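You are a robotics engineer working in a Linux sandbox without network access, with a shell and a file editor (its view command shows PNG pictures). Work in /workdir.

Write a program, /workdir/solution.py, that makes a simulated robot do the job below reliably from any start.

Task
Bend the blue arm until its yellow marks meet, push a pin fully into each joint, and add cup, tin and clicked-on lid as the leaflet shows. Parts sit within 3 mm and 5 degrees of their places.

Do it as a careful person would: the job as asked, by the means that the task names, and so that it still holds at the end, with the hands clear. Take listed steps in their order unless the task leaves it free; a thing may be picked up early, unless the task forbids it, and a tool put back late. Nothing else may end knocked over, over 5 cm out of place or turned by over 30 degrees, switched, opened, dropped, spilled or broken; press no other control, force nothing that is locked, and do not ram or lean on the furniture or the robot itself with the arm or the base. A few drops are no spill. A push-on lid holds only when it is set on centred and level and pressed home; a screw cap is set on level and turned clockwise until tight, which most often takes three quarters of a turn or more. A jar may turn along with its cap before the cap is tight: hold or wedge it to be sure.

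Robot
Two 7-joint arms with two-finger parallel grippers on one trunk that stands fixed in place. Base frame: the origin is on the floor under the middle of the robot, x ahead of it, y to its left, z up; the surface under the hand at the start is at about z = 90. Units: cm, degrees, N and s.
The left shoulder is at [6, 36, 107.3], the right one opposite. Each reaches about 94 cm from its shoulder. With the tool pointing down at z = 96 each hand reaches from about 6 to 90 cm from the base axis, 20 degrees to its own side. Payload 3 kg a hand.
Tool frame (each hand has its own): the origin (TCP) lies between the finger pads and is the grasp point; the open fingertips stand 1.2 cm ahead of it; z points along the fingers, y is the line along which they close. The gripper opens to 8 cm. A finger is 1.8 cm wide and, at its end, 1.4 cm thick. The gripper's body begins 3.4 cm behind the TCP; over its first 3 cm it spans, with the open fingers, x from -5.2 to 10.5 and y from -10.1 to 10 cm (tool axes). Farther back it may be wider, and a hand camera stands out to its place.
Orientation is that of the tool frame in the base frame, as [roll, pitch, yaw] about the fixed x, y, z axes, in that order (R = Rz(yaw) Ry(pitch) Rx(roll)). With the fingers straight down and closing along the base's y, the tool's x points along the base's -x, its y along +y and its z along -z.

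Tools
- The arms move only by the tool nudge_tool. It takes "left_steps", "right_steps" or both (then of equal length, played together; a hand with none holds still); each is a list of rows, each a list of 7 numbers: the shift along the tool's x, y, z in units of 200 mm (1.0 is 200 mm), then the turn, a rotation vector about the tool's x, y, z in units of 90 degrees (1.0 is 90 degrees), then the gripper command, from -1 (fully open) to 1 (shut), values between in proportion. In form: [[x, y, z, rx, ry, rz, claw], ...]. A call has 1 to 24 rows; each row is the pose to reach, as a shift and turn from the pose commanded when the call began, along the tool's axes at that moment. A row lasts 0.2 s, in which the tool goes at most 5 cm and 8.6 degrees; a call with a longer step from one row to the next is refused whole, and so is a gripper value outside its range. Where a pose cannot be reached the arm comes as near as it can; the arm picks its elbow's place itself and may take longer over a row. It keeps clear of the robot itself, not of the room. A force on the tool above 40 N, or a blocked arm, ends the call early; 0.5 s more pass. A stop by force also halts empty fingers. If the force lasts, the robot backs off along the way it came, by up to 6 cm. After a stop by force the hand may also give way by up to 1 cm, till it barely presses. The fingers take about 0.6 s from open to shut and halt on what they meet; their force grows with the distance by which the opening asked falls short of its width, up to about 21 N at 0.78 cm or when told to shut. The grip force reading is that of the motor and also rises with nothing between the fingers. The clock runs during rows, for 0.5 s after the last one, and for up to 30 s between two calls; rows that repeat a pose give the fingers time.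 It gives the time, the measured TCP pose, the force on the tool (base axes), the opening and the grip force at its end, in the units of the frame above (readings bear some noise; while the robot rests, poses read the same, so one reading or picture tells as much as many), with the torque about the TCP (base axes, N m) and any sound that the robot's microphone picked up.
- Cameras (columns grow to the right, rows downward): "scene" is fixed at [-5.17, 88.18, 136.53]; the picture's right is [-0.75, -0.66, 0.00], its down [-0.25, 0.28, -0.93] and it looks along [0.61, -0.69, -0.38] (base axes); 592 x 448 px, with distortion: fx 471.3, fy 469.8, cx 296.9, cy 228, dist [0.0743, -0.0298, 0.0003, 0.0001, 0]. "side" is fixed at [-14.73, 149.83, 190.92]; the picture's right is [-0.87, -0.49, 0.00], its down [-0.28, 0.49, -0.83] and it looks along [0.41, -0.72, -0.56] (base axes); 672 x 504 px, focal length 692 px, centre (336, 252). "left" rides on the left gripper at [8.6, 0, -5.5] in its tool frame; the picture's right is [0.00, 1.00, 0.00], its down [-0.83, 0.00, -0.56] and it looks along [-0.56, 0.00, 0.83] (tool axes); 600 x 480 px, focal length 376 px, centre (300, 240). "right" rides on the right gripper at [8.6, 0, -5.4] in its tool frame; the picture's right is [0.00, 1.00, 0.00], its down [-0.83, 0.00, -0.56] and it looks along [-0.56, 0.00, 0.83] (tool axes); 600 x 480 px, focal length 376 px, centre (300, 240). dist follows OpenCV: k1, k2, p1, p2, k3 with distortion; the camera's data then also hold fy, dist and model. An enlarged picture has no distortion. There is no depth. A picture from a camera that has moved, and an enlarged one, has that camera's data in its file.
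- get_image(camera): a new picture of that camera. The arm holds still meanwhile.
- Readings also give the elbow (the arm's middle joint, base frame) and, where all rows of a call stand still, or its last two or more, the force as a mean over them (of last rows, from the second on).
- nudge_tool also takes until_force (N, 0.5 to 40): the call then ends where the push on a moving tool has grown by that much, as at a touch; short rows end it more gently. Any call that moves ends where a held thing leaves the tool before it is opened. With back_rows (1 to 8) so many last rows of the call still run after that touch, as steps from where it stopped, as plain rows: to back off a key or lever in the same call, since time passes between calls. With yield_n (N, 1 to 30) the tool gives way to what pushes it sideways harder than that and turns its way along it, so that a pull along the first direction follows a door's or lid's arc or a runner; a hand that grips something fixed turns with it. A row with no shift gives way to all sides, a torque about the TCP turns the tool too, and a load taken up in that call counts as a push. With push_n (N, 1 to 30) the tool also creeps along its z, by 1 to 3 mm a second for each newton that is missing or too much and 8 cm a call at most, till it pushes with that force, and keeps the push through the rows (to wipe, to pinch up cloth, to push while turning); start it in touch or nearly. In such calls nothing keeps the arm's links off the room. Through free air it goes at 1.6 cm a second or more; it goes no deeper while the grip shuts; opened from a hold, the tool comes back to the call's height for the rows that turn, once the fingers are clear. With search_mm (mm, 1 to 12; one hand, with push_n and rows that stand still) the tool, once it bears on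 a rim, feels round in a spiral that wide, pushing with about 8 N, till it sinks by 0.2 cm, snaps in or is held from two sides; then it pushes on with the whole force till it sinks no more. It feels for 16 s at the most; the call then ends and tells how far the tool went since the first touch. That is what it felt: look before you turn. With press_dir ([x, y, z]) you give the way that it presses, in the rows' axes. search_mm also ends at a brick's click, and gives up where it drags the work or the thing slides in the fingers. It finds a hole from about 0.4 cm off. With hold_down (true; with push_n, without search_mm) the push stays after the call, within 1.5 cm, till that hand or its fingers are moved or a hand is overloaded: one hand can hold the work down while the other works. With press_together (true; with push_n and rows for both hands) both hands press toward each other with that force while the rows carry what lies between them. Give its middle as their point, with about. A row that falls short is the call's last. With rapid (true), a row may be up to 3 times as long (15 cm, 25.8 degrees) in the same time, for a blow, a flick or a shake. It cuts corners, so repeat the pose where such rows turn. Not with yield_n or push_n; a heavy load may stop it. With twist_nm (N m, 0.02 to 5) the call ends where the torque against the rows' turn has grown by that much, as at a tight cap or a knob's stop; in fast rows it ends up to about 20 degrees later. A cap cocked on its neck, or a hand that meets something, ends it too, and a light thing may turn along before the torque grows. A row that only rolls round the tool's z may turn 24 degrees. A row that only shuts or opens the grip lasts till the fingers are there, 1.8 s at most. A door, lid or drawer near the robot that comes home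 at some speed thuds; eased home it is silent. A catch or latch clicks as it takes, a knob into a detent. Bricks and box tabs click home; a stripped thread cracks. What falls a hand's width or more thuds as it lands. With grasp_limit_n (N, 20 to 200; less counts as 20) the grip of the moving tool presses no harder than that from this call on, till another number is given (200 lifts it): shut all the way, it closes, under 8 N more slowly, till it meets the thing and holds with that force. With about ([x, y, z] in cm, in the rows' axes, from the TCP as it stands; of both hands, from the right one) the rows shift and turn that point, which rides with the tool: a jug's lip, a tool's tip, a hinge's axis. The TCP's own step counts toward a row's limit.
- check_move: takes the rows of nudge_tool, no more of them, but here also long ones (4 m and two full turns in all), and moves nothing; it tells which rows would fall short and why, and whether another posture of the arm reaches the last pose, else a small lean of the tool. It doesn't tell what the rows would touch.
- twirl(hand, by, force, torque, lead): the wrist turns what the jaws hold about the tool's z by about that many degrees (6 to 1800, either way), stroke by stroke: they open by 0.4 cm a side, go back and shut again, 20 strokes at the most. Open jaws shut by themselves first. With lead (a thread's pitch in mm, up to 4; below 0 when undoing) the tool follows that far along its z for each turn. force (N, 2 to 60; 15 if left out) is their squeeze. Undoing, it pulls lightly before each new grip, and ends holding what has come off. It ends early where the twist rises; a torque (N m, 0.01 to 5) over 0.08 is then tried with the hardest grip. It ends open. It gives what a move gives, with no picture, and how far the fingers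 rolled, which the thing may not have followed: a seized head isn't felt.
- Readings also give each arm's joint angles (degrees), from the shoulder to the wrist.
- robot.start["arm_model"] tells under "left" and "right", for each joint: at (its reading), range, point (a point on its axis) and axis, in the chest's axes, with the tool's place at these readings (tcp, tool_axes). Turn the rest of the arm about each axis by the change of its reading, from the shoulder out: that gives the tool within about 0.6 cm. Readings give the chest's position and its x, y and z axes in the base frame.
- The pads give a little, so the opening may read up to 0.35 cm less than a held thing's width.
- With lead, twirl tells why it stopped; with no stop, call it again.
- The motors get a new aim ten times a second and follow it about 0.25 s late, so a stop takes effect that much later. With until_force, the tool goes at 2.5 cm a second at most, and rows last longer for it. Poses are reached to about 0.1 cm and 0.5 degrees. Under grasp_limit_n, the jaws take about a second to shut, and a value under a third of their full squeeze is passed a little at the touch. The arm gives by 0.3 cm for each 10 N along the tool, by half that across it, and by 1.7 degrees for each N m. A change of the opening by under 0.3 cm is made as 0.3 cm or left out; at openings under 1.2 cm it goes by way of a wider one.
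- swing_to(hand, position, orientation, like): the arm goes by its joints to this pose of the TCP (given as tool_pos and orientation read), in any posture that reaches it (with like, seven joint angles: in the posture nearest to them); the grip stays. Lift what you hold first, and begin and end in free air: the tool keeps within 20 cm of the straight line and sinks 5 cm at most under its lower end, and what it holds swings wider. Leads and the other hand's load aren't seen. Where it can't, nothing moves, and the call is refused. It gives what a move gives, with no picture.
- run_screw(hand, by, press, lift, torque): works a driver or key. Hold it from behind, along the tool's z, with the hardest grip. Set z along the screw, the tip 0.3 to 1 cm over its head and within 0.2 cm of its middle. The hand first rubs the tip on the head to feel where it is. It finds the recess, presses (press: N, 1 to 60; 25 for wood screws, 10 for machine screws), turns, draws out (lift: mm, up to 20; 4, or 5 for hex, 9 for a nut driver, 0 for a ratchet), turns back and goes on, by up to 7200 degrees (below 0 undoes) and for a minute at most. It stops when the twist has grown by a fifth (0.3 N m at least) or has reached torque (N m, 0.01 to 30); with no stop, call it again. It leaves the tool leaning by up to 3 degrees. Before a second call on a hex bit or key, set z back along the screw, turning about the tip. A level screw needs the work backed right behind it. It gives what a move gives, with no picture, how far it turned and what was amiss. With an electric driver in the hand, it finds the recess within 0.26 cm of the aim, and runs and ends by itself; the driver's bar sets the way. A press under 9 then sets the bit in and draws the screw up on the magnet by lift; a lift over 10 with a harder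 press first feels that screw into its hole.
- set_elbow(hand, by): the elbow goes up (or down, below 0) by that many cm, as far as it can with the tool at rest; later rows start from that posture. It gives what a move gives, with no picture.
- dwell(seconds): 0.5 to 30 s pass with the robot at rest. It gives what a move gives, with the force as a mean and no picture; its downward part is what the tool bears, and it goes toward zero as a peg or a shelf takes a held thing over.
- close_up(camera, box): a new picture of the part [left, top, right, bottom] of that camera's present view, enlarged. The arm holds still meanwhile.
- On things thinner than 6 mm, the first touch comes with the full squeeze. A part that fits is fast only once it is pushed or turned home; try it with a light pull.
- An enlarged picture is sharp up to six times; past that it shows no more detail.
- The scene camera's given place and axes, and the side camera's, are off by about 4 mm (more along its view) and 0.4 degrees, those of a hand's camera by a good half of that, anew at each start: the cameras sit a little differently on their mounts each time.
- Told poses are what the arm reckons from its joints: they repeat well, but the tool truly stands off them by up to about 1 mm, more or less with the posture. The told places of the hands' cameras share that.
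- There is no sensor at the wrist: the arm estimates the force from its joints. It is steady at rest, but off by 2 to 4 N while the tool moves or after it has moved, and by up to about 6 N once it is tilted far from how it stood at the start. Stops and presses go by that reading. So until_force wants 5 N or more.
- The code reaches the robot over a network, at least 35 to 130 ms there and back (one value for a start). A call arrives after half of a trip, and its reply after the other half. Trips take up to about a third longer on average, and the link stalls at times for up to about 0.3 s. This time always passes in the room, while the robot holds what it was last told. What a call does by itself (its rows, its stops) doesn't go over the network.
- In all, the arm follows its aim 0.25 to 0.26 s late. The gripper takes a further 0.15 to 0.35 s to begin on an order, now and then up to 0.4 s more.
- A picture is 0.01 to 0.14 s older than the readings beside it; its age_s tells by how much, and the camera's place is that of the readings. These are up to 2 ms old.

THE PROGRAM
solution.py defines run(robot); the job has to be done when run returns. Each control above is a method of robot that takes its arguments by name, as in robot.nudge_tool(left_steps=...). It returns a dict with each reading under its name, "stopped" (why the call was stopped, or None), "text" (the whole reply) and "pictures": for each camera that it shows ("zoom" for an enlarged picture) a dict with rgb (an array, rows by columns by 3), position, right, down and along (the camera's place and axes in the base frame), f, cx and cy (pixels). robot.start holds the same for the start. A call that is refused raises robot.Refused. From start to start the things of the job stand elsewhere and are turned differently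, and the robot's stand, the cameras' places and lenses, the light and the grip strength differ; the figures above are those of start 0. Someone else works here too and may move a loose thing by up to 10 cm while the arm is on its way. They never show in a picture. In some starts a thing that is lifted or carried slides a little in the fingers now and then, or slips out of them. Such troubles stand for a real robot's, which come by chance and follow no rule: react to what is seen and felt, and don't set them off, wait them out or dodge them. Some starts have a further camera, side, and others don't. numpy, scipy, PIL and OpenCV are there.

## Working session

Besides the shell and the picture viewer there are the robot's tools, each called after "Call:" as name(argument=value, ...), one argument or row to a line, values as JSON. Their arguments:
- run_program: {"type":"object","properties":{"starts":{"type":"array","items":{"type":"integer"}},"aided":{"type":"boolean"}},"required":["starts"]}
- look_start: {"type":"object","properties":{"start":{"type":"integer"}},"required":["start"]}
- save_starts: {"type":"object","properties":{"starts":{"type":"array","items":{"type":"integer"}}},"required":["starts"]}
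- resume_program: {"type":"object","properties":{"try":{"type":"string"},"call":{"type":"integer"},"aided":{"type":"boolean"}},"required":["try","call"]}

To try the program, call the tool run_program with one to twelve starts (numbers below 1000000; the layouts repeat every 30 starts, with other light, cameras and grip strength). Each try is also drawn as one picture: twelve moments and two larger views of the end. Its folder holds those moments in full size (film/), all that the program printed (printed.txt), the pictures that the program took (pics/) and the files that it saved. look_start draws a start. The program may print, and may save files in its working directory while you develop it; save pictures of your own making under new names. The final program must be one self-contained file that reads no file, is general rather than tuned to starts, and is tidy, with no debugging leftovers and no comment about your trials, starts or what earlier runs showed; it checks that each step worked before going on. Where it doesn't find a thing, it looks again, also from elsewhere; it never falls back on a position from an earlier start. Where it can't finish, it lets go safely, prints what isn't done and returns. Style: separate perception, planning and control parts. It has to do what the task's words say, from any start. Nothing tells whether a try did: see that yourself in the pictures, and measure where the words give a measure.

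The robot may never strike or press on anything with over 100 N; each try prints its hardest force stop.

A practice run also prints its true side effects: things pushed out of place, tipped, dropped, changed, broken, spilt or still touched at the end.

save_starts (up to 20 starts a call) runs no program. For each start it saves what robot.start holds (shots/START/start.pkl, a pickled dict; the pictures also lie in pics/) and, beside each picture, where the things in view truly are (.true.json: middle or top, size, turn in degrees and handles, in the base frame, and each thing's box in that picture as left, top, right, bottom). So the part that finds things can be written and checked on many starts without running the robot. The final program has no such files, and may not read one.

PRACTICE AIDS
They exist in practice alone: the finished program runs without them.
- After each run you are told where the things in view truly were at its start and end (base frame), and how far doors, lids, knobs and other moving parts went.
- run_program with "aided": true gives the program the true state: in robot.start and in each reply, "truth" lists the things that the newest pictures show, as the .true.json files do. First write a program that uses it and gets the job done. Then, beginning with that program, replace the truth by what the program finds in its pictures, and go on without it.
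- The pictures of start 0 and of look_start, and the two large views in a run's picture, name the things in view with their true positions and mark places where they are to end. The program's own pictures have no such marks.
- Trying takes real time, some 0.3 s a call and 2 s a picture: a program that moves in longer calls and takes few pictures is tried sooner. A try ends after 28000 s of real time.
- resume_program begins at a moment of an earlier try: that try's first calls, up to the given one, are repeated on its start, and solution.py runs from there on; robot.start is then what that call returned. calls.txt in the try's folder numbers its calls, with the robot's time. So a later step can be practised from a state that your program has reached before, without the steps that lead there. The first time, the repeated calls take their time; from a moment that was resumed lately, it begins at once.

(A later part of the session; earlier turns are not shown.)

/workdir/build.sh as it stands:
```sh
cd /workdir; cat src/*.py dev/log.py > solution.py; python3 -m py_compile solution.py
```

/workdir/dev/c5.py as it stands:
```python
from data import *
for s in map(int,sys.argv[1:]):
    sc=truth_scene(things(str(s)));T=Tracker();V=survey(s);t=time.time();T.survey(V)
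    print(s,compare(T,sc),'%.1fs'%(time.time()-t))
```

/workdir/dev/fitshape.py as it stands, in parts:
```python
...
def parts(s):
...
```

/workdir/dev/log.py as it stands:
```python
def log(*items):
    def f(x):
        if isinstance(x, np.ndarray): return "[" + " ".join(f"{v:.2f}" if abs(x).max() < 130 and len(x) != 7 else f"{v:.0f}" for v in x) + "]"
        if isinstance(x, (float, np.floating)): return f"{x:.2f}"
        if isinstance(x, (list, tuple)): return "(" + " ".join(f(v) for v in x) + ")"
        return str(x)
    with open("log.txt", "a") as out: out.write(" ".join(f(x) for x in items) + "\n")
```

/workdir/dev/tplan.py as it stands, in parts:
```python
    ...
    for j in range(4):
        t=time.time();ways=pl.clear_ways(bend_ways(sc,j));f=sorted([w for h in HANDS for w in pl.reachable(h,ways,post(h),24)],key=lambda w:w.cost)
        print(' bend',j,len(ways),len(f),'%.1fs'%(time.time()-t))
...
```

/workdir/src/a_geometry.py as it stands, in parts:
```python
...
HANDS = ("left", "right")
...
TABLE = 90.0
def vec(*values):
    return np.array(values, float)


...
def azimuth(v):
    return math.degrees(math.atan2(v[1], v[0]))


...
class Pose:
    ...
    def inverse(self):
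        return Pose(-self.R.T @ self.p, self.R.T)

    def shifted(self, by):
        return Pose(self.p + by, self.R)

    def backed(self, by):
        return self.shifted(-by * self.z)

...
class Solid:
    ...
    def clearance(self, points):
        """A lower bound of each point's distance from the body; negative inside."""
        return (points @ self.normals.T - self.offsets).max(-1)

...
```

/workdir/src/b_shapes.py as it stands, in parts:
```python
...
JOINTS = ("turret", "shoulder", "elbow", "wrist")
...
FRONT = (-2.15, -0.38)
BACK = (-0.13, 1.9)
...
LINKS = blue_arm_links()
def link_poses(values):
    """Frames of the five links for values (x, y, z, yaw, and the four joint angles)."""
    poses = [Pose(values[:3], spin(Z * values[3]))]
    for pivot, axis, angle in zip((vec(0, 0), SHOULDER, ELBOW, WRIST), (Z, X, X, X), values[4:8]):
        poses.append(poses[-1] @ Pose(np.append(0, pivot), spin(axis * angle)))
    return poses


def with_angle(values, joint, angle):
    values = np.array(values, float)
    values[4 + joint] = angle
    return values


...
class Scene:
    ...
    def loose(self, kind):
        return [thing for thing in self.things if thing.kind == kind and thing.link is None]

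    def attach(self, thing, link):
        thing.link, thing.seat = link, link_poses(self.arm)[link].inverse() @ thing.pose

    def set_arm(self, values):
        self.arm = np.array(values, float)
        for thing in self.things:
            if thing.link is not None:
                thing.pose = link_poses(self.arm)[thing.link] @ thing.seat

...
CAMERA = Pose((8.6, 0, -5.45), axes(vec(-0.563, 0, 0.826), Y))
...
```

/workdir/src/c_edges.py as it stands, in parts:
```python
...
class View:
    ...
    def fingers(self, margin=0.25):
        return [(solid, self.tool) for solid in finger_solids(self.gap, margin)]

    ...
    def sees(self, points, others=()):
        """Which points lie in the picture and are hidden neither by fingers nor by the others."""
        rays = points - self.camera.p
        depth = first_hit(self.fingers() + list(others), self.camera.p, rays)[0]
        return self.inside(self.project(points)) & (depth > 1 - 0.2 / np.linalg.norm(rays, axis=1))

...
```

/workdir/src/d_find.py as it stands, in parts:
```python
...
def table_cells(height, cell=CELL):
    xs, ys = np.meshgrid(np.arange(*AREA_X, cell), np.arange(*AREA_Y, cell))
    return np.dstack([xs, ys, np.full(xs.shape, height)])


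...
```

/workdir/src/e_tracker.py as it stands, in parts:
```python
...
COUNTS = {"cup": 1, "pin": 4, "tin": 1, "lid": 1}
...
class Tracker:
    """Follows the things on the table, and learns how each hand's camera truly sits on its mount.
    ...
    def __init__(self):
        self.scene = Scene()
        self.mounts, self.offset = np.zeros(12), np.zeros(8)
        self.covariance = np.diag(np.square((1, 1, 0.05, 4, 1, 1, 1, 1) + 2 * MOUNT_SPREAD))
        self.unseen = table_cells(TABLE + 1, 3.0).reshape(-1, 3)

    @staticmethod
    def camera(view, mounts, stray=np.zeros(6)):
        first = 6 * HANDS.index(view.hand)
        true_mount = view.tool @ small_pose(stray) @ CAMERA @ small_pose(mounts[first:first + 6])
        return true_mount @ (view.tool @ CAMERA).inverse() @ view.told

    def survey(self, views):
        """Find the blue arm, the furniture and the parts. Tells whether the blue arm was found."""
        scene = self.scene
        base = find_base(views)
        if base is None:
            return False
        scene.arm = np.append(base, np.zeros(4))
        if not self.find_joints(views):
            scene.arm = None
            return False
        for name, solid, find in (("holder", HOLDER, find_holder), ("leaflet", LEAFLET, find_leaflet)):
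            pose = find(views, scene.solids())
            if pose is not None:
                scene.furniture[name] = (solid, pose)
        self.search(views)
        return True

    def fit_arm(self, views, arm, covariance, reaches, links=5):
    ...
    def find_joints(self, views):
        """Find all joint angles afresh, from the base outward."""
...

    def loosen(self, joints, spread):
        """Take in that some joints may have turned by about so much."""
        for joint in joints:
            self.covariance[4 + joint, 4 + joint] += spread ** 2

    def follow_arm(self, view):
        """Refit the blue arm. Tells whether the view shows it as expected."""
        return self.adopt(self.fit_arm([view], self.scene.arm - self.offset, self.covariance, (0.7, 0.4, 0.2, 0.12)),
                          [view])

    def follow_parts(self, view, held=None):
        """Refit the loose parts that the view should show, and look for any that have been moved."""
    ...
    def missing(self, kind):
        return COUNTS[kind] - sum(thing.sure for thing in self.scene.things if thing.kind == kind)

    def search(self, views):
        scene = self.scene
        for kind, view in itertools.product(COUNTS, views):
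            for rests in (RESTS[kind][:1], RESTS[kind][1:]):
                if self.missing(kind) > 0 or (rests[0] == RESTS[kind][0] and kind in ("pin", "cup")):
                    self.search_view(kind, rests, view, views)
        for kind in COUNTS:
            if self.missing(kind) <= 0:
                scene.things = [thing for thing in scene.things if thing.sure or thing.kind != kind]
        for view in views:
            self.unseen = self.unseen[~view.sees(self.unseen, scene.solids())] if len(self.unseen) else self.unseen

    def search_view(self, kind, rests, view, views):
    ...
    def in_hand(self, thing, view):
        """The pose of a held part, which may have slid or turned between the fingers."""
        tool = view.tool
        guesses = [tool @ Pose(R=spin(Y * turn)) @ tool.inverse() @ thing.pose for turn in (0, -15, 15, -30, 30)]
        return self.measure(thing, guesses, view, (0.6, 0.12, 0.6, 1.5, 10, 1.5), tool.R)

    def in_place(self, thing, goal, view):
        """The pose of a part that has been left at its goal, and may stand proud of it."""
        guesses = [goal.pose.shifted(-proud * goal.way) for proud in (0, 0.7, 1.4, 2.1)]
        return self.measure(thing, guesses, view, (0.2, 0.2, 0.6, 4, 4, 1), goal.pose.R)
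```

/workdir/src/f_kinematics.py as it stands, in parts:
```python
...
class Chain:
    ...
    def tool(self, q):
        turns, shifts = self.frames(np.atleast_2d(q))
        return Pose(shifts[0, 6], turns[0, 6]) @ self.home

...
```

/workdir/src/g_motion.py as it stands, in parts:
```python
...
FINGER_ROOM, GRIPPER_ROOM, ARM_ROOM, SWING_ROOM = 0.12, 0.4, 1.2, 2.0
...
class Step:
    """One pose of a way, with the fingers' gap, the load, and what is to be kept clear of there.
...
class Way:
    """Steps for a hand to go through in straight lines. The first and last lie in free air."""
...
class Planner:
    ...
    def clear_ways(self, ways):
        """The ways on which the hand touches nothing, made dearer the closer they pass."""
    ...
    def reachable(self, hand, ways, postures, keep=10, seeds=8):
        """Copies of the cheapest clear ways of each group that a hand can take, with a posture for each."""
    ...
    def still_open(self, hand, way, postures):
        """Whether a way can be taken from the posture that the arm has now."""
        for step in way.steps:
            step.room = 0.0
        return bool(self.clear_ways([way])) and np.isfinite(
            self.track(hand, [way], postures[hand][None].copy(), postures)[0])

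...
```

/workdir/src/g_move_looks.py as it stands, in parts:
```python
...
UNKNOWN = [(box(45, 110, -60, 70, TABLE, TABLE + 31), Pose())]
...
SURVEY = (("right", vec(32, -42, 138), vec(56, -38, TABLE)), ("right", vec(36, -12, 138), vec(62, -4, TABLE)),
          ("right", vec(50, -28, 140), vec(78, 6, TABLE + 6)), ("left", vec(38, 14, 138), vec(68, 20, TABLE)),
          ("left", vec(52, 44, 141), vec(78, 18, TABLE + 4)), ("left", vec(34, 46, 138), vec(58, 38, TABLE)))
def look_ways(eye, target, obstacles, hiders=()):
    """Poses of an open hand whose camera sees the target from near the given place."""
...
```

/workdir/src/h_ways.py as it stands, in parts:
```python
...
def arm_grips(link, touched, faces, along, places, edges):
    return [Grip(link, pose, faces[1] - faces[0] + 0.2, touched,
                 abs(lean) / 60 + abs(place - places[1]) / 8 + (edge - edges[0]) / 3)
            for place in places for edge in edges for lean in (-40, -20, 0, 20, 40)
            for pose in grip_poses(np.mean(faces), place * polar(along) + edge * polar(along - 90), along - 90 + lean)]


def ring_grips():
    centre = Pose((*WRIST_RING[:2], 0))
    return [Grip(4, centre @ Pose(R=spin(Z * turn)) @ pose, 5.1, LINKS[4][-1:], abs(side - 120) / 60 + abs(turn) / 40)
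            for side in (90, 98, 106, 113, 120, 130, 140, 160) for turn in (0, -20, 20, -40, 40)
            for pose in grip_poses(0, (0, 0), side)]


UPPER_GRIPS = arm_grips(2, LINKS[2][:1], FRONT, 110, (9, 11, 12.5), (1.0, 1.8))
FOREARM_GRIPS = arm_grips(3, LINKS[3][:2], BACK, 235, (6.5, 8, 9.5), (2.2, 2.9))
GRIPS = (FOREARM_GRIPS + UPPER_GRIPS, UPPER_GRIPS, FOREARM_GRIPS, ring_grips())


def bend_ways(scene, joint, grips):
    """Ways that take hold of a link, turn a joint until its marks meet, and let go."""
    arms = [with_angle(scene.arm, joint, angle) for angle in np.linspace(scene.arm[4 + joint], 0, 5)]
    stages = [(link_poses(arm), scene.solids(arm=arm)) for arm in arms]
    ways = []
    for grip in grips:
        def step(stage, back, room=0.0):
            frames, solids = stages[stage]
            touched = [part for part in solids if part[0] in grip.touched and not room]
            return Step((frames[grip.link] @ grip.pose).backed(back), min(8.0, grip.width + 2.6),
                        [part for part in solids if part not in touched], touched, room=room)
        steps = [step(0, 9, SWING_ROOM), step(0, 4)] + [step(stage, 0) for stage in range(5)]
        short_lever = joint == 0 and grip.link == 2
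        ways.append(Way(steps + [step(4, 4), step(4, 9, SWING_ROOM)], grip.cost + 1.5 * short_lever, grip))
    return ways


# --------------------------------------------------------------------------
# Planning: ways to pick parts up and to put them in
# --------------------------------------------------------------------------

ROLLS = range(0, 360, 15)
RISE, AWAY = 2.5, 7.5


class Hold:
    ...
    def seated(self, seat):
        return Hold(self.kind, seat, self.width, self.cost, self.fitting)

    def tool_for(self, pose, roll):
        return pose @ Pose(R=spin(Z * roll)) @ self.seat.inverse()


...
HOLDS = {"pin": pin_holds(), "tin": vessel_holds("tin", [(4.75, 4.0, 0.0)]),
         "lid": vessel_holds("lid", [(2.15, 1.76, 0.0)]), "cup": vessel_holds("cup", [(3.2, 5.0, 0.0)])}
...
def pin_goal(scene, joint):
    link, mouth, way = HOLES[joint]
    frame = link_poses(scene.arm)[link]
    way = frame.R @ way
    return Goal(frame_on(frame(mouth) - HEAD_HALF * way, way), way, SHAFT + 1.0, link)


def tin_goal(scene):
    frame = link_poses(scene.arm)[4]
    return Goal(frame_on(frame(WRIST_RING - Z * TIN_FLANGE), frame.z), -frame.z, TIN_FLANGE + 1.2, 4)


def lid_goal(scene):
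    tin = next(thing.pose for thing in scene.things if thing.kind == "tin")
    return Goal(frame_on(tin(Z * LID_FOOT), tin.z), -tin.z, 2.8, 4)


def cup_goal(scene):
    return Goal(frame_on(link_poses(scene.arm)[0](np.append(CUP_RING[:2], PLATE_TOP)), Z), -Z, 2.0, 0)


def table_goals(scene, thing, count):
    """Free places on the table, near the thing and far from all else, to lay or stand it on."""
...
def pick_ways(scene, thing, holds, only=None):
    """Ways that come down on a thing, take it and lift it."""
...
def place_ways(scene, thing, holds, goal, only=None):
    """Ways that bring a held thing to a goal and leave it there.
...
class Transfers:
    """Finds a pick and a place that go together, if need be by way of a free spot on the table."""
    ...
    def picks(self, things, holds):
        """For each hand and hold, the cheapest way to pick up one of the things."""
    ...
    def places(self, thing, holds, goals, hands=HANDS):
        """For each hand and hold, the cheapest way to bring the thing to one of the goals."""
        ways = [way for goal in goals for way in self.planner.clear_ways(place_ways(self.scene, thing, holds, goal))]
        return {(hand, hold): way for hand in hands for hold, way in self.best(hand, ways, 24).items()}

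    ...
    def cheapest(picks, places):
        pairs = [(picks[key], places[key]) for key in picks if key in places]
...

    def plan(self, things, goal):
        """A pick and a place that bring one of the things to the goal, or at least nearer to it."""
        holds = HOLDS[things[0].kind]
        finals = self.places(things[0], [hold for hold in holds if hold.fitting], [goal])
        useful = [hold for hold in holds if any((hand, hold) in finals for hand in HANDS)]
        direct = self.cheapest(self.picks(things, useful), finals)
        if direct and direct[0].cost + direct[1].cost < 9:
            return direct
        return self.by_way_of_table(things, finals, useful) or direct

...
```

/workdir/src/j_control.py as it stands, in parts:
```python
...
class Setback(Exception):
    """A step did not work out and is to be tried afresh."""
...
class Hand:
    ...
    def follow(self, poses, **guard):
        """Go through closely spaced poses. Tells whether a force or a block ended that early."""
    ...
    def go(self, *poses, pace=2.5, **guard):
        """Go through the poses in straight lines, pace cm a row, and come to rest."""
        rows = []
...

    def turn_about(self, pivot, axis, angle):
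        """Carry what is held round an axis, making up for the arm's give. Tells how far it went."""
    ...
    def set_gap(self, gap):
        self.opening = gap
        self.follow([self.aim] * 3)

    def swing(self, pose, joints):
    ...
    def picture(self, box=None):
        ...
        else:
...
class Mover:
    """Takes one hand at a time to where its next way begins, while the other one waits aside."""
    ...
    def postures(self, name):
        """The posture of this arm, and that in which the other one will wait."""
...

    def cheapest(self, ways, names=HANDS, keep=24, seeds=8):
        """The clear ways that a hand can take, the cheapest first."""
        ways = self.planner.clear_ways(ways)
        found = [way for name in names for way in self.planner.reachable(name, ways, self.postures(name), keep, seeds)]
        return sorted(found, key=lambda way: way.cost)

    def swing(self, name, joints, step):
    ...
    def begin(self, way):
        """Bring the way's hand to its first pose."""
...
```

View /tmp/m.png

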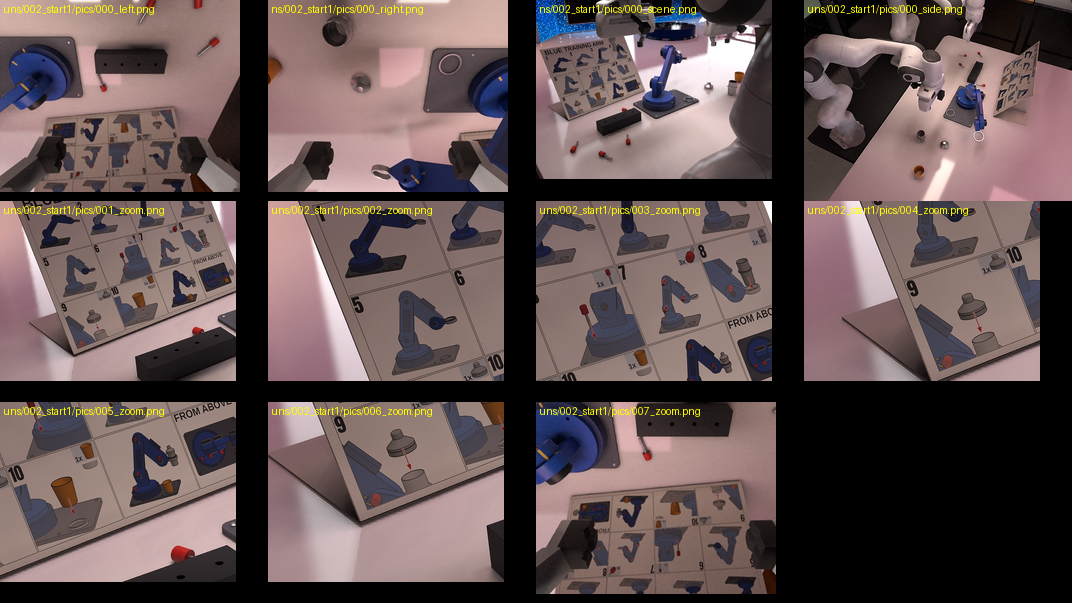

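```bash
cd /workdir && python3 - <<'EOF'
import re
p='src/h_ways.py';s=open(p).read()
a=s.index('UPPER_GRIPS =');b=s.index('# ----',s.index('def bend_ways'))
s=s[:a]+'''UPPER_GRIPS = arm_grips(2, LINKS[2][:1], FRONT, 110, (9, 11, 12.5), (1.0, 1.8))
FOREARM_GRIPS = arm_grips(3, LINKS[3][:2], BACK, 235, (6.5, 8, 9.5), (2.2, 2.9))
# For each joint, the sets of grips by which it can be bent.
GRIPS = ((FOREARM_GRIPS, UPPER_GRIPS), (UPPER_GRIPS,), (FOREARM_GRIPS,), (ring_grips(),))


def bend_ways(scene, joint, grips):
    """Ways that take hold of one link, turn a joint until its marks meet, and let go."""
    link, opening = grips[0].link, min(8.0, grips[0].width + 2.6)
    stages = []
    for angle in np.linspace(scene.arm[4 + joint], 0, 5):
        arm = with_angle(scene.arm, joint, angle)
        solids = scene.solids(arm=arm)
        stages.append((link_poses(arm)[link], [part for part in solids if part[0] not in grips[0].touched],
                       [part for part in solids if part[0] in grips[0].touched]))

    def near(grip, stage, back=0.0):
        frame, others, touched = stages[stage]
        return Step((frame @ grip.pose).backed(back), opening, others, touched)

    def far(grip, stage):
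        frame, others, touched = stages[stage]
        return Step((frame @ grip.pose).backed(9.0), opening, others + touched, room=SWING_ROOM)

    short_lever = joint == 0 and link == 2
    return [Way([far(grip, 0), near(grip, 0, 4.0)] + [near(grip, stage) for stage in range(5)]
                + [near(grip, 4, 4.0), far(grip, 4)], grip.cost + 1.5 * short_lever, grip, link) for grip in grips]


'''+s[b:]
a=s.index('    def plan(self, things, goal)')
s=s[:a]+'''    def finals(self, thing, goal):
        """The ways in which a thing can be put in at its goal, and the holds that they use."""
        finals = self.places(thing, [hold for hold in HOLDS[thing.kind] if hold.fitting], [goal])
        return finals, list(dict.fromkeys(hold for _, hold in finals))

    def stops(self, thing, finals, useful):
        """Places on the table from which the thing can be taken to its goal, the cheapest first."""
        stops, lies = [], thing.pose
        for stop in table_goals(self.scene, thing, 3):
            thing.pose = stop.pose
            onward = self.cheapest(self.picks([thing], useful), finals)
            if onward:
                stop.cost += onward[0].cost + onward[1].cost
                stops.append(stop)
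        thing.pose = lies
        return sorted(stops, key=lambda stop: stop.cost)[:8]

    def plan(self, things, goal):
        """A pick and a place that bring one of the things to the goal, or at least nearer to it."""
        finals, useful = self.finals(things[0], goal)
        direct = self.cheapest(self.picks(things, useful), finals)
        if not finals or (direct and direct[0].cost + direct[1].cost < 9):
            return direct
        firsts = sorted(self.picks(things, HOLDS[things[0].kind]).items(), key=lambda item: item[1].cost)
        for thing in dict.fromkeys(way.thing for _, way in firsts):
            mine = dict([(key, way) for key, way in firsts if way.thing is thing][:8])
            holds = list(dict.fromkeys(hold for _, hold in mine))
            pair = self.cheapest(mine, self.places(thing, holds, self.stops(thing, finals, useful)))
            if pair:
                return pair
        return direct

    def onward(self, hand, thing, hold, goals):
        """The cheapest way for a hand to bring what it holds to one of the goals, or None."""
        return self.places(thing, [hold], goals, [hand]).get((hand, hold))
'''
open(p,'w').write(s)

p='src/j_control.py';s=open(p).read()
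s=s.replace('''    def cheapest(self, ways, names=HANDS, keep=24, seeds=8):
        """The clear ways that a hand can take, the cheapest first."""
        ways = self.planner.clear_ways(ways)
        found = [way for name in names for way in self.planner.reachable(name, ways, self.postures(name), keep, seeds)]
        return sorted(found, key=lambda way: way.cost)
''','''    def cheapest(self, batches, names=HANDS, keep=24, seeds=8):
        """Among batches of ways, the cheapest clear one that a hand can take, or None."""
        ways = [way for batch in batches for way in self.planner.clear_ways(batch)]
        found = [way for name in names for way in self.planner.reachable(name, ways, self.postures(name), keep, seeds)]
        return min(found, key=lambda way: way.cost, default=None)
''')
open(p,'w').write(s)

p='src/e_tracker.py';s=open(p).read()
s=s.replace('''        self.unseen = table_cells(TABLE + 1, 3.0).reshape(-1, 3)

''','''        self.unseen = np.zeros((0, 3))

''',1)
s=s.replace('''        self.search(views)
        return True
''','''        self.search_anew()
        self.search(views)
        return True
''')
s=s.replace('''    def search(self, views):
        scene = self.scene
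''','''    def search_anew(self):
        """Count all of the table as not yet searched."""
        cells = table_cells(TABLE + 1.5, 3.0).reshape(-1, 1, 3)
        self.unseen = cells[clearance(np.dstack([cells, np.zeros((len(cells), 1))]), self.scene.solids()) > 0, 0]

    def next_to_search(self, near):
        """The spot that is nearest to a given one among those not yet searched, or None."""
        if not len(self.unseen):
            return None
        nearest = np.linalg.norm(self.unseen - near, axis=1).argmin()
        spot = self.unseen[nearest]
        self.unseen = self.unseen[np.linalg.norm(self.unseen - spot, axis=1) > 4]
        return spot

    def search(self, views):
        scene = self.scene
''')
s=s.replace('''            self.unseen = self.unseen[~view.sees(self.unseen, scene.solids())] if len(self.unseen) else self.unseen
''','''            if len(self.unseen):
                rays = [view.sees(self.unseen + shift, scene.solids()) for shift in (2 * X, -2 * X, 2 * Y, -2 * Y)]
                close = np.linalg.norm(self.unseen - view.camera.p, axis=1) < 62
                self.unseen = self.unseen[(np.sum(rays, 0) < 3) | ~close]
''')
open(p,'w').write(s)
EOF
cat > src/k_job.py <<'EOF'


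# --------------------------------------------------------------------------
# Control: looking, bending and carrying
# --------------------------------------------------------------------------

TOUCH = {"until_force": 12.0}


class Worker:
    """Carries out single steps, each checked by sight or touch. One that fails ends in free air."""

    def __init__(self, robot):
        self.mover, self.tracker = Mover(robot), Tracker()
        self.scene, self.planner = self.tracker.scene, self.mover.planner
        self.held = self.hold = self.carrier = None

    def look_from(self, eye, target, names=HANDS):
        known = self.scene.arm is not None
        obstacles = self.scene.solids() if known else UNKNOWN
        way = self.mover.cheapest([look_ways(eye, target, obstacles, obstacles if known else ())], names, 60, 4)
        if way is None:
            raise Setback("there is no place to look from")
        hand = self.mover.begin(way)
        log("  from", hand.name, (hand.aim @ CAMERA).p, hand.joints, way.cost)
        hand.set_gap(8.0)
        return hand

    def observe(self, hand):
        """Take a picture and bring the scene up to date."""
        view = hand.picture()
        view.shows_arm = self.tracker.follow_arm(view)
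        self.tracker.follow_parts(view, self.held)
        log("  look", view.shows_arm, self.scene.arm, self.tracker.last.parts[0].tolist(), self.tracker.last.parts[1], [(t.kind, t.pose.p) for t in self.scene.things if not t.sure])
        return view

    def survey(self, shift):
        for hand in self.mover.hands.values():
            hand.go(hand.pose.shifted(Z * max(0, 130 - hand.pose.p[2])), pace=4)
        views = [self.look_from(eye + shift, target, [name]).picture() for name, eye, target in SURVEY]
        if not self.tracker.survey(views):
            raise Setback("the blue arm was not found")
        log("survey", self.scene.arm, self.tracker.mounts, [(t.kind, t.pose.p) for t in self.scene.things], [(k, p.p, azimuth(p.R[:, 0])) for k, (_, p) in self.scene.furniture.items()])

    def inspect_arm(self):
        """Look at the blue arm from the side that bears its marks."""
        frame = link_poses(self.scene.arm)[1]
        for eye in (vec(-28, -6, 30), vec(-22, -20, 34), vec(-24, 10, 32)):
            view = self.observe(self.look_from(frame(eye), frame(vec(-4, -7, 15))))
            if view.shows_arm or self.tracker.find_joints([view]):
                return view
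        raise Setback("the blue arm cannot be made out")

    def inspect_spot(self, spot):
        return self.observe(self.look_from(spot + vec(-12, 0, 34), spot))

    def checked(self, hand, ways):
        """The cheapest of the ways that the hand can take from where it stands."""
        for way in sorted(ways, key=lambda way: way.cost):
            if self.planner.still_open(hand.name, way, self.mover.postures(hand.name)):
                return way
        raise Setback("the way is no longer free")

    def bend(self, joint, way):
        scene, grip, opening = self.scene, way.choice, way.steps[0].gap
        hand = self.mover.begin(way)
        log("bend", joint, hand.name, hand.joints, way.cost, grip.link)
        self.observe(hand)
        way = self.checked(hand, bend_ways(scene, joint, [grip]))
        hand.set_gap(opening)
        hand.go(*way.poses[:2])
        try:
            if hand.go(way.poses[2], pace=0.5, **TOUCH):
                raise Setback("the hand met something")
            hand.set_gap(0.0)
            if abs(hand.gap - grip.width) > 0.5:
                raise Setback("the link is not between the fingers")
            frame = link_poses(scene.arm)[joint + 1]
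            turned = hand.turn_about(frame.p, frame.R @ (X if joint else Z), -scene.arm[4 + joint])
            log("  turned", turned, hand.force, (hand.aim.inverse() @ hand.pose).p)
            scene.set_arm(with_angle(scene.arm, joint, scene.arm[4 + joint] + turned))
        finally:
            self.tracker.loosen(joint)
            hand.set_gap(opening)
            hand.go(hand.aim.backed(9))

    def pick(self, way):
        thing, hold = way.thing, way.hold
        hand = self.mover.begin(way)
        log("pick", thing.kind, thing.pose.p, hand.name, hand.joints, way.cost, hold.seat.z, hold.width, way.choice)
        hand.set_gap(8.0)
        view = self.observe(hand)
        if not thing.sure or np.linalg.norm(thing.pose.p - way.steps[2].pose(hold.seat.p)) > 3:
            raise Setback(f"the {thing.kind} is not where it was")
        log("  seen", thing.view is view, thing.pose.p, thing.pose.z)
        clear, raised, grip = self.checked(hand, pick_ways(self.scene, thing, [hold], way.choice)).poses[:3]
        hand.set_gap(hold.opening)
        hand.go(clear)
        try:
            if hand.go(raised, grip, pace=0.4, **TOUCH):
                raise Setback(f"the hand met something at the {thing.kind}")
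            hand.set_gap(0.0)
            log("  grip", hand.gap, hand.force)
            if not hold.fits(hand.gap):
                raise Setback(f"the {thing.kind} is not between the fingers")
        except Setback:
            hand.set_gap(hold.opening)
            hand.go(raised, clear, pace=1.0)
            hand.set_gap(8.0)
            self.observe(hand)
            raise
        self.held, self.hold, self.carrier = thing, hold, hand
        hand.go(raised, clear, pace=1.0)
        self.inspect_load()

    def inspect_load(self):
        """Make sure that the part is still held, and measure how it sits between the fingers."""
        hand, thing = self.carrier, self.held
        thing.pose = hand.pose @ self.hold.seat
        if not self.hold.fits(hand.gap):
            self.held, thing.sure = None, False
            raise Setback(f"the {thing.kind} slipped out of the fingers")
        view = self.observe(hand)
        pose = self.tracker.in_hand(thing, view)
        log("  held", self.tracker.last.quality, self.tracker.last.count, pose and ((view.tool.inverse() @ pose).p, (view.tool.inverse() @ pose).z), (self.hold.seat.p, self.hold.seat.z))
        if pose is not None:
            thing.pose, self.hold = pose, self.hold.seated(view.tool.inverse() @ pose)

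    def place(self, way, goal_of):
        thing, hand = self.held, self.mover.begin(way)
        log("place", thing.kind, hand.joints, way.cost, way.choice, way.goal.pose.p)
        clear = hand.aim
        try:
            for first in (0, 1):
                self.inspect_load()
                way = self.checked(hand, place_ways(self.scene, thing, [self.hold], goal_of(), way.choice))
                hand.go(*way.poses[first:2], pace=1.0)
            goal, poses = way.goal, way.poses
            stopped = hand.go(poses[2], pace=0.2, **TOUCH)
            short = (poses[2].p - hand.pose.p) @ goal.way
            log("  in", stopped, short, hand.force, goal.pose.p)
            if short > 0.5:
                hand.go(poses[1], pace=0.6)
                raise Setback(f"the {thing.kind} did not go in")
        except Setback:
            hand.go(clear, pace=1.0)
            raise
        if thing.kind == "lid" and goal.link is not None:
            self.press_lid(hand, goal)
        hand.set_gap(self.hold.opening)
        self.held, thing.pose = None, goal.pose
        if thing.kind == "pin" and goal.link is not None:
            self.press_pin(hand, goal, *poses[3:5])
        hand.go(*poses[-2:], pace=1.0)
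        if goal.link is not None:
            self.scene.attach(thing, goal.link)
        hand.set_gap(8.0)
        view = self.observe(hand)
        pose = self.tracker.in_place(thing, goal_of(), view)
        log("  left", self.tracker.last.quality, self.tracker.last.count, pose and ((goal_of().pose.inverse() @ pose).p, (goal_of().pose.inverse() @ pose).z))

    def press_pin(self, hand, goal, behind, home):
        hand.go(behind, pace=0.5)
        hand.set_gap(0.0)
        stopped = hand.go(home.shifted(0.3 * goal.way), pace=0.15, until_force=14.0)
        log("  pressed", stopped, (home.p - hand.pose.p) @ goal.way, hand.force, self.mover.readings["text"][-200:] if "heard" in self.mover.readings["text"] else "")

    def press_lid(self, hand, goal):
        for k in range(12):
            stopped = hand.go(hand.aim.shifted(0.15 * goal.way), pace=0.1)
            log("  lid", stopped, hand.pose.p, (hand.pose @ self.hold.seat).p - goal.pose.p, hand.force, self.mover.readings["text"][-300:] if "heard" in self.mover.readings["text"] else "")
            if -hand.force @ goal.way > 28:
                break


# --------------------------------------------------------------------------
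# The job
# --------------------------------------------------------------------------

# How far from its mark each joint may stand for its pin to go in.
JOINT_TOLERANCE = (0.9, 1.2, 1.2, 1.2)
ATTEMPTS = 8


class Job:
    def __init__(self, robot):
        self.worker = Worker(robot)
        self.mover, self.tracker, self.scene = self.worker.mover, self.worker.tracker, self.worker.scene
        self.transfers = Transfers(self.mover.planner, self.scene, self.mover.postures)

    def find_all(self):
        self.worker.survey(np.zeros(3))
        for kind in COUNTS:
            self.search(kind, 4)

    def search(self, kind, looks):
        """Look for missing parts of a kind, beginning where they were last."""
        lost = [thing.pose.p for thing in self.scene.loose(kind) if not thing.sure]
        for _ in range(looks):
            spot = self.tracker.missing(kind) > 0 and self.tracker.next_to_search((lost + [self.scene.arm[:3]])[0])
            if spot is False or spot is None:
                return
            try:
                self.worker.inspect_spot(spot)
            except Setback:
                continue

    def align(self, joint):
        """Bring a joint's marks together."""
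        for _ in range(ATTEMPTS):
            if abs(self.scene.arm[4 + joint]) < JOINT_TOLERANCE[joint]:
                return
            try:
                way = self.mover.cheapest([bend_ways(self.scene, joint, grips) for grips in GRIPS[joint]])
                if way is None:
                    raise Setback("there is no way to take hold of it")
                self.worker.bend(joint, way)
            except Setback as setback:
                print(f"Bending the {JOINTS[joint]}: {setback}.")
                log("SETBACK", setback)
            self.worker.inspect_arm()
        raise Setback(f"the marks of the {JOINTS[joint]} do not meet")

    def install(self, kind, goal_of):
        worker = self.worker
        for _ in range(ATTEMPTS):
            try:
                goals = [goal_of()]
                if worker.held is None:
                    if not any(thing.sure for thing in self.scene.loose(kind)):
                        self.tracker.search_anew()
                        self.search(kind, 12)
                    things = [thing for thing in self.scene.loose(kind) if thing.sure]
                    if not things:
                        raise Setback(f"no {kind} is to be seen")
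                    pair = self.transfers.plan(things, goal_of())
                    if pair is None:
                        raise Setback(f"there is no way to bring the {kind} to its place")
                    worker.pick(pair[0])
                    goals = [pair[1].goal]
                load = (worker.carrier.name, worker.held, worker.hold)
                way = self.transfers.onward(*load, goals) or self.transfers.onward(*load, table_goals(self.scene, worker.held, 4))
                if way is None:
                    raise Setback(f"there is no way to put the {kind} down")
                if way.goal.link is None:
                    worker.place(way, lambda: way.goal)
                else:
                    return worker.place(way, goal_of)
            except Setback as setback:
                print(f"Putting in the {kind}: {setback}.")
                log("SETBACK", setback)
        raise Setback(f"the {kind} is not in its place")

    def run(self):
        self.find_all()
        for joint in range(4):
            self.align(joint)
        for joint in range(4):
            self.align(joint)
            self.install("pin", lambda: pin_goal(self.scene, joint))
        self.install("tin", lambda: tin_goal(self.scene))
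        self.install("lid", lambda: lid_goal(self.scene))
        self.install("cup", lambda: cup_goal(self.scene))
        self.worker.inspect_arm()


def run(robot):
    try:
        Job(robot).run()
    except Setback as setback:
        print(f"Not done: {setback}.")
EOF
python3 - <<'EOF'
p='/workdir/src/e_tracker.py';s=open(p).read()
s=s.replace('''    def loosen(self, joints, spread):
        """Take in that some joints may have turned by about so much."""
        for joint in joints:
            self.covariance[4 + joint, 4 + joint] += spread ** 2
''','''    def loosen(self, bent):
        """Take in that a joint has been bent, and that the others may have given a little."""
        for joint in range(4):
            self.covariance[4 + joint, 4 + joint] += (2.0 if joint == bent else 0.7) ** 2
''')
open(p,'w').write(s)
p='/workdir/src/h_ways.py';s=open(p).read()
s=s.replace('''    def tool_for(self, pose, roll):''','''    def fits(self, gap):
        return self.width - 0.45 < gap < self.width + 0.4

    def tool_for(self, pose, roll):''')
open(p,'w').write(s)
p='/workdir/src/j_control.py';s=open(p).read()
s=s.replace('''        self.opening = gap
        self.follow([self.aim] * 3)
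''','''        if gap != self.opening:
            self.opening = gap
            self.follow([self.aim] * 3)
''')
open(p,'w').write(s)
p='/workdir/dev/tplan.py';s=open(p).read()
s=s.replace("ways=pl.clear_ways(bend_ways(sc,j))","ways=[w for g in GRIPS[j] for w in pl.clear_ways(bend_ways(sc,j,g))]")
open(p,'w').write(s)
EOF
sh build.sh && cd dev && (python3 c5.py 0 1 4 7 & python3 tplan.py 1 | cut -c1-150; wait)
```

```text
== start 1 [63.5  8.5]
 bend 0 52 24 1.0s
    bend left cost 2.14 hops 1 0.0s [ 13.   1.  11. 116.  40.  35. -63.] z [ 0.32 -0.56 -0.77] x [-0.4  0.7 -0.6]  
 bend 1 25 24 0.5s
    bend left cost 0.22 hops 1 0.0s [  5.   6.  14. 106.  42.  60. -90.] z [ 0.   -0.64 -0.77] x [ 0.   0.8 -0.6]  
 bend 2 27 14 0.4s
    bend right cost 1.38 hops 1 0.0s [ 29.  37.  -1.  29.  -4. 116. -63.] z [ 0.   -0.09 -1.  ] x [ 0.  -1.   0.1]  
 bend 3 22 19 0.4s
    bend right cost 0.98 hops 1 0.0s [   2.    8.    1.  126.   80.   67. -114.] z [ 0.13  0.91 -0.39] x [-0.3 -0.3 -0.9]  
  pin 2.3s [56. 51. 91.]
    pick left cost 0.71 hops 1 0.0s [ 10.  -5. -30. 135.  16.  43. -72.] z [ 0.2  -0.17 -0.97] x [-0.7  0.6 -0.3] (0, 0) (array([-0.97, -0.  ,  0.26])
    place left cost 2.36 hops 1 0.0s [  5.  -7.  11. 144. 133.  41.  32.] z [ 0.68 -0.68 -0.26] x [ 0.2 -0.2  1. ] (225, 1, 1.0) (array([-0.97, -0.  ,
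  pin 1.8s [48. 45. 91.]
    pick left cost 1.36 hops 1 0.0s [ -35.   -9.   22.  134.    4.   69. -179.] z [-0.25 -0.08 -0.97] x [ 0.9  0.3 -0.3] (0, 0) (array([-0.97, -0.  , 
    place left cost 1.81 hops 1 0.0s [  6. -11.  22. 144.  81.  33. -32.] z [ 0.26 -0.68 -0.68] x [-1.  -0.2 -0.2] (315, 0, 1.5) (array([-0.97, -0.  ,
  pin 1.8s [48. 35. 91.]
    pick left cost 0.74 hops 1 0.0s [-21. -20.  22. 147.   9.  52. -36.] z [ 0.  0. -1.] x [-0.9  0.5  0. ] (0, 0) (array([-1., -0., -0.]), 1.6)
    place left cost 1.41 hops 1 0.0s [  5. -14.  16. 129.  72.  62. -15.] z [ 0.   -0.87 -0.5 ] x [-1.  0.  0.] (300, 0, 1.0) (array([-1., -0., -0.]),
  pin 1.2s [69. 24. 91.]
    pick left cost 1.25 hops 2 0.2s [16. 27. -9. 87. 11. 80. 23.] z [-0.25 -0.08 -0.97] x [-0.9 -0.3  0.3] (0, 0) (array([0.97, 0.  , 0.26]), 1.6)
    place left cost 2.08 hops 4 0.5s [  29.   11.   21.  105.  -27.   69. -121.] z [ 0.26  0.25 -0.93] x [ 1.  -0.1  0.2] (15, 0, 1.5) (array([0.97, 0
  tin 2.3s [ 50. -27.  90.]
    pick right cost 0.40 hops 1 0.0s [ 18. -16.  -6. 138.  -2.  58. -17.] z [ 0.  0. -1.] x [-0.9 -0.5  0. ] (210, 0) (array([-0., -0., -1.]), 4.0)
    place right cost 1.68 hops 2 0.1s [ 20.   9.   4.  91.  -1.  80. -21.] z [ 0.  0. -1.] x [-0.7 -0.7  0. ] (225, 0, 0.0) (array([-0., -0., -1.]), 4
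  lid 1.8s [ 63. -25.  90.]
    pick right cost 0.41 hops 2 0.2s [  0.   8.  11. 115.  -2.  58. -63.] z [ 0.  0. -1.] x [-0.3 -1.   0. ] (255, 0) (array([-0., -0., -1.]), 1.76)
    place right cost 2.00 hops 2 0.1s [ 20.   9.   4.  89.  -1.  82. -21.] z [ 0.  0. -1.] x [-0.7 -0.7  0. ] (225, 0, 0.0) (array([-0., -0., -1.]), 1
  cup 1.9s [ 58. -44.  90.]
    pick right cost 1.82 hops 2 0.2s [  5. -11. -13. 145.  39.  17. -59.] z [ 0.55  0.15 -0.82] x [-0.8 -0.2 -0.6] (195, 0) (array([-0.57, -0.  , -0.8
    place right cost 3.22 hops 3 0.2s [-62. -22.  96. 131. -12.  25.  64.] z [ 0.55 -0.15 -0.82] x [-0.8  0.2 -0.6] (165, 1, 0.0) (array([-0.57, -0.  
0 pin 0.1/3 | pin 0.2/2 | pin 0.2/4 | pin 0.2/0 | cup 0.3/0 | lid 0.3/0 | tin 0.2/0 n=7 27.9s
1 pin 0.1/5 | pin 0.2/1 | pin 0.2/5 | pin 0.2/7 | cup 0.0/0 | lid 0.1/0 | tin 0.1/0 n=7 20.7s
4 pin 0.2/0 | pin 0.3/1 | pin 0.1/0 | pin 0.2/1 | cup 0.2/0 | lid 0.3/0 | tin 0.3/0 n=7 37.7s
7 pin 0.1/0 | pin 0.1/0 | pin 0.0/6 | pin 0.2/3 | cup 0.1/0 | lid 0.1/0 | tin 0.1/0 n=7 23.8s
```

Call:
run_program(
  starts=[1],
)

```text
start 1: the program ran to its end; ended at 702 s after 337 calls; force stops 0; side effects: none; picture: runs/016_start1/film.png
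truly, at the start (base frame, cm): red locking pin middle [49.3, 34.1, 90.8], turned -120.0 degrees; red locking pin middle [66.8, 23.2, 90.8], turned 108.0 degrees; red locking pin middle [45.9, 44.4, 90.8], turned 107.0 degrees; red locking pin middle [57.0, 49.9, 90.8], turned -131.0 degrees; small shaker tin middle [50.2, -27.0, 93.5], turned 150.0 degrees; small orange cup middle [58.2, -44.5, 92.6], turned -43.0 degrees; small shaker lid middle [62.9, -25.0, 91.7], turned 82.0 degrees; blue forearm middle [74.1, -7.6, 108.7], turned to -60.0 degrees (shut -90.0, open 15.0); blue wrist middle [75.9, -15.6, 105.1], turned to 45.0 degrees (shut -45.0, open 75.0); blue upper arm middle [65.6, 2.4, 105.8], turned to 30.0 degrees (shut -30.0, open 45.0); pin holder middle [60.0, 31.0, 92.0], turned -90.0 degrees; blue turret middle [64.0, 8.8, 96.9], turned to 30.0 degrees (shut -45.0, open 60.0); leaflet middle [87.7, 25.7, 103.3], turned -83.0 degrees
truly, at the end (base frame, cm): red locking pin middle [62.2, -5.1, 105.6], turned 94.0 degrees; red locking pin middle [47.2, 25.0, 90.8], turned 132.0 degrees; red locking pin middle [39.9, 36.9, 90.8], turned -64.0 degrees; red locking pin middle [62.2, 2.4, 117.9], turned 90.0 degrees; small shaker tin middle [62.3, -11.4, 102.6], turned -163.0 degrees; small orange cup middle [57.8, -4.9, 93.4], turned -134.0 degrees; small shaker lid middle [62.3, -12.2, 107.0], turned 98.0 degrees; blue upper arm middle [62.2, 5.2, 108.1], turned to 3.1 degrees (shut -30.0, open 45.0); blue forearm middle [64.6, -1.5, 110.2], turned to 3.7 degrees (shut -90.0, open 15.0); blue wrist middle [62.3, -6.2, 103.5], turned to 3.6 degrees (shut -45.0, open 75.0); blue turret middle [64.1, 8.5, 96.9], turned to 0.1 degrees (shut -45.0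, open 60.0); pin holder middle [60.0, 31.0, 92.0], turned -90.0 degrees
truly, parts that move: blue forearm turns from -90 (shut) to 15 (open) degrees: -60 at the start, -60 to 3.7 on the way, 3.7 at the end; blue wrist turns from -45 (shut) to 75 (open) degrees: 45 at the start, 0.2 to 45.1 on the way, 3.6 at the end; blue upper arm turns from -30 (shut) to 45 (open) degrees: 30 at the start, -0.5 to 30.1 on the way, 3.1 at the end; blue turret turns from -45 (shut) to 60 (open) degrees: 30 at the start, -0.1 to 31.3 on the way, 0.1 at the end
Putting in the pin: the way is no longer free.
Putting in the pin: the way is no longer free.
Putting in the pin: the way is no longer free.
Putting in the pin: the pin did not go in.
Putting in the pin: the pin is not between the fingers.
Putting in the pin: the way is no longer free.
```

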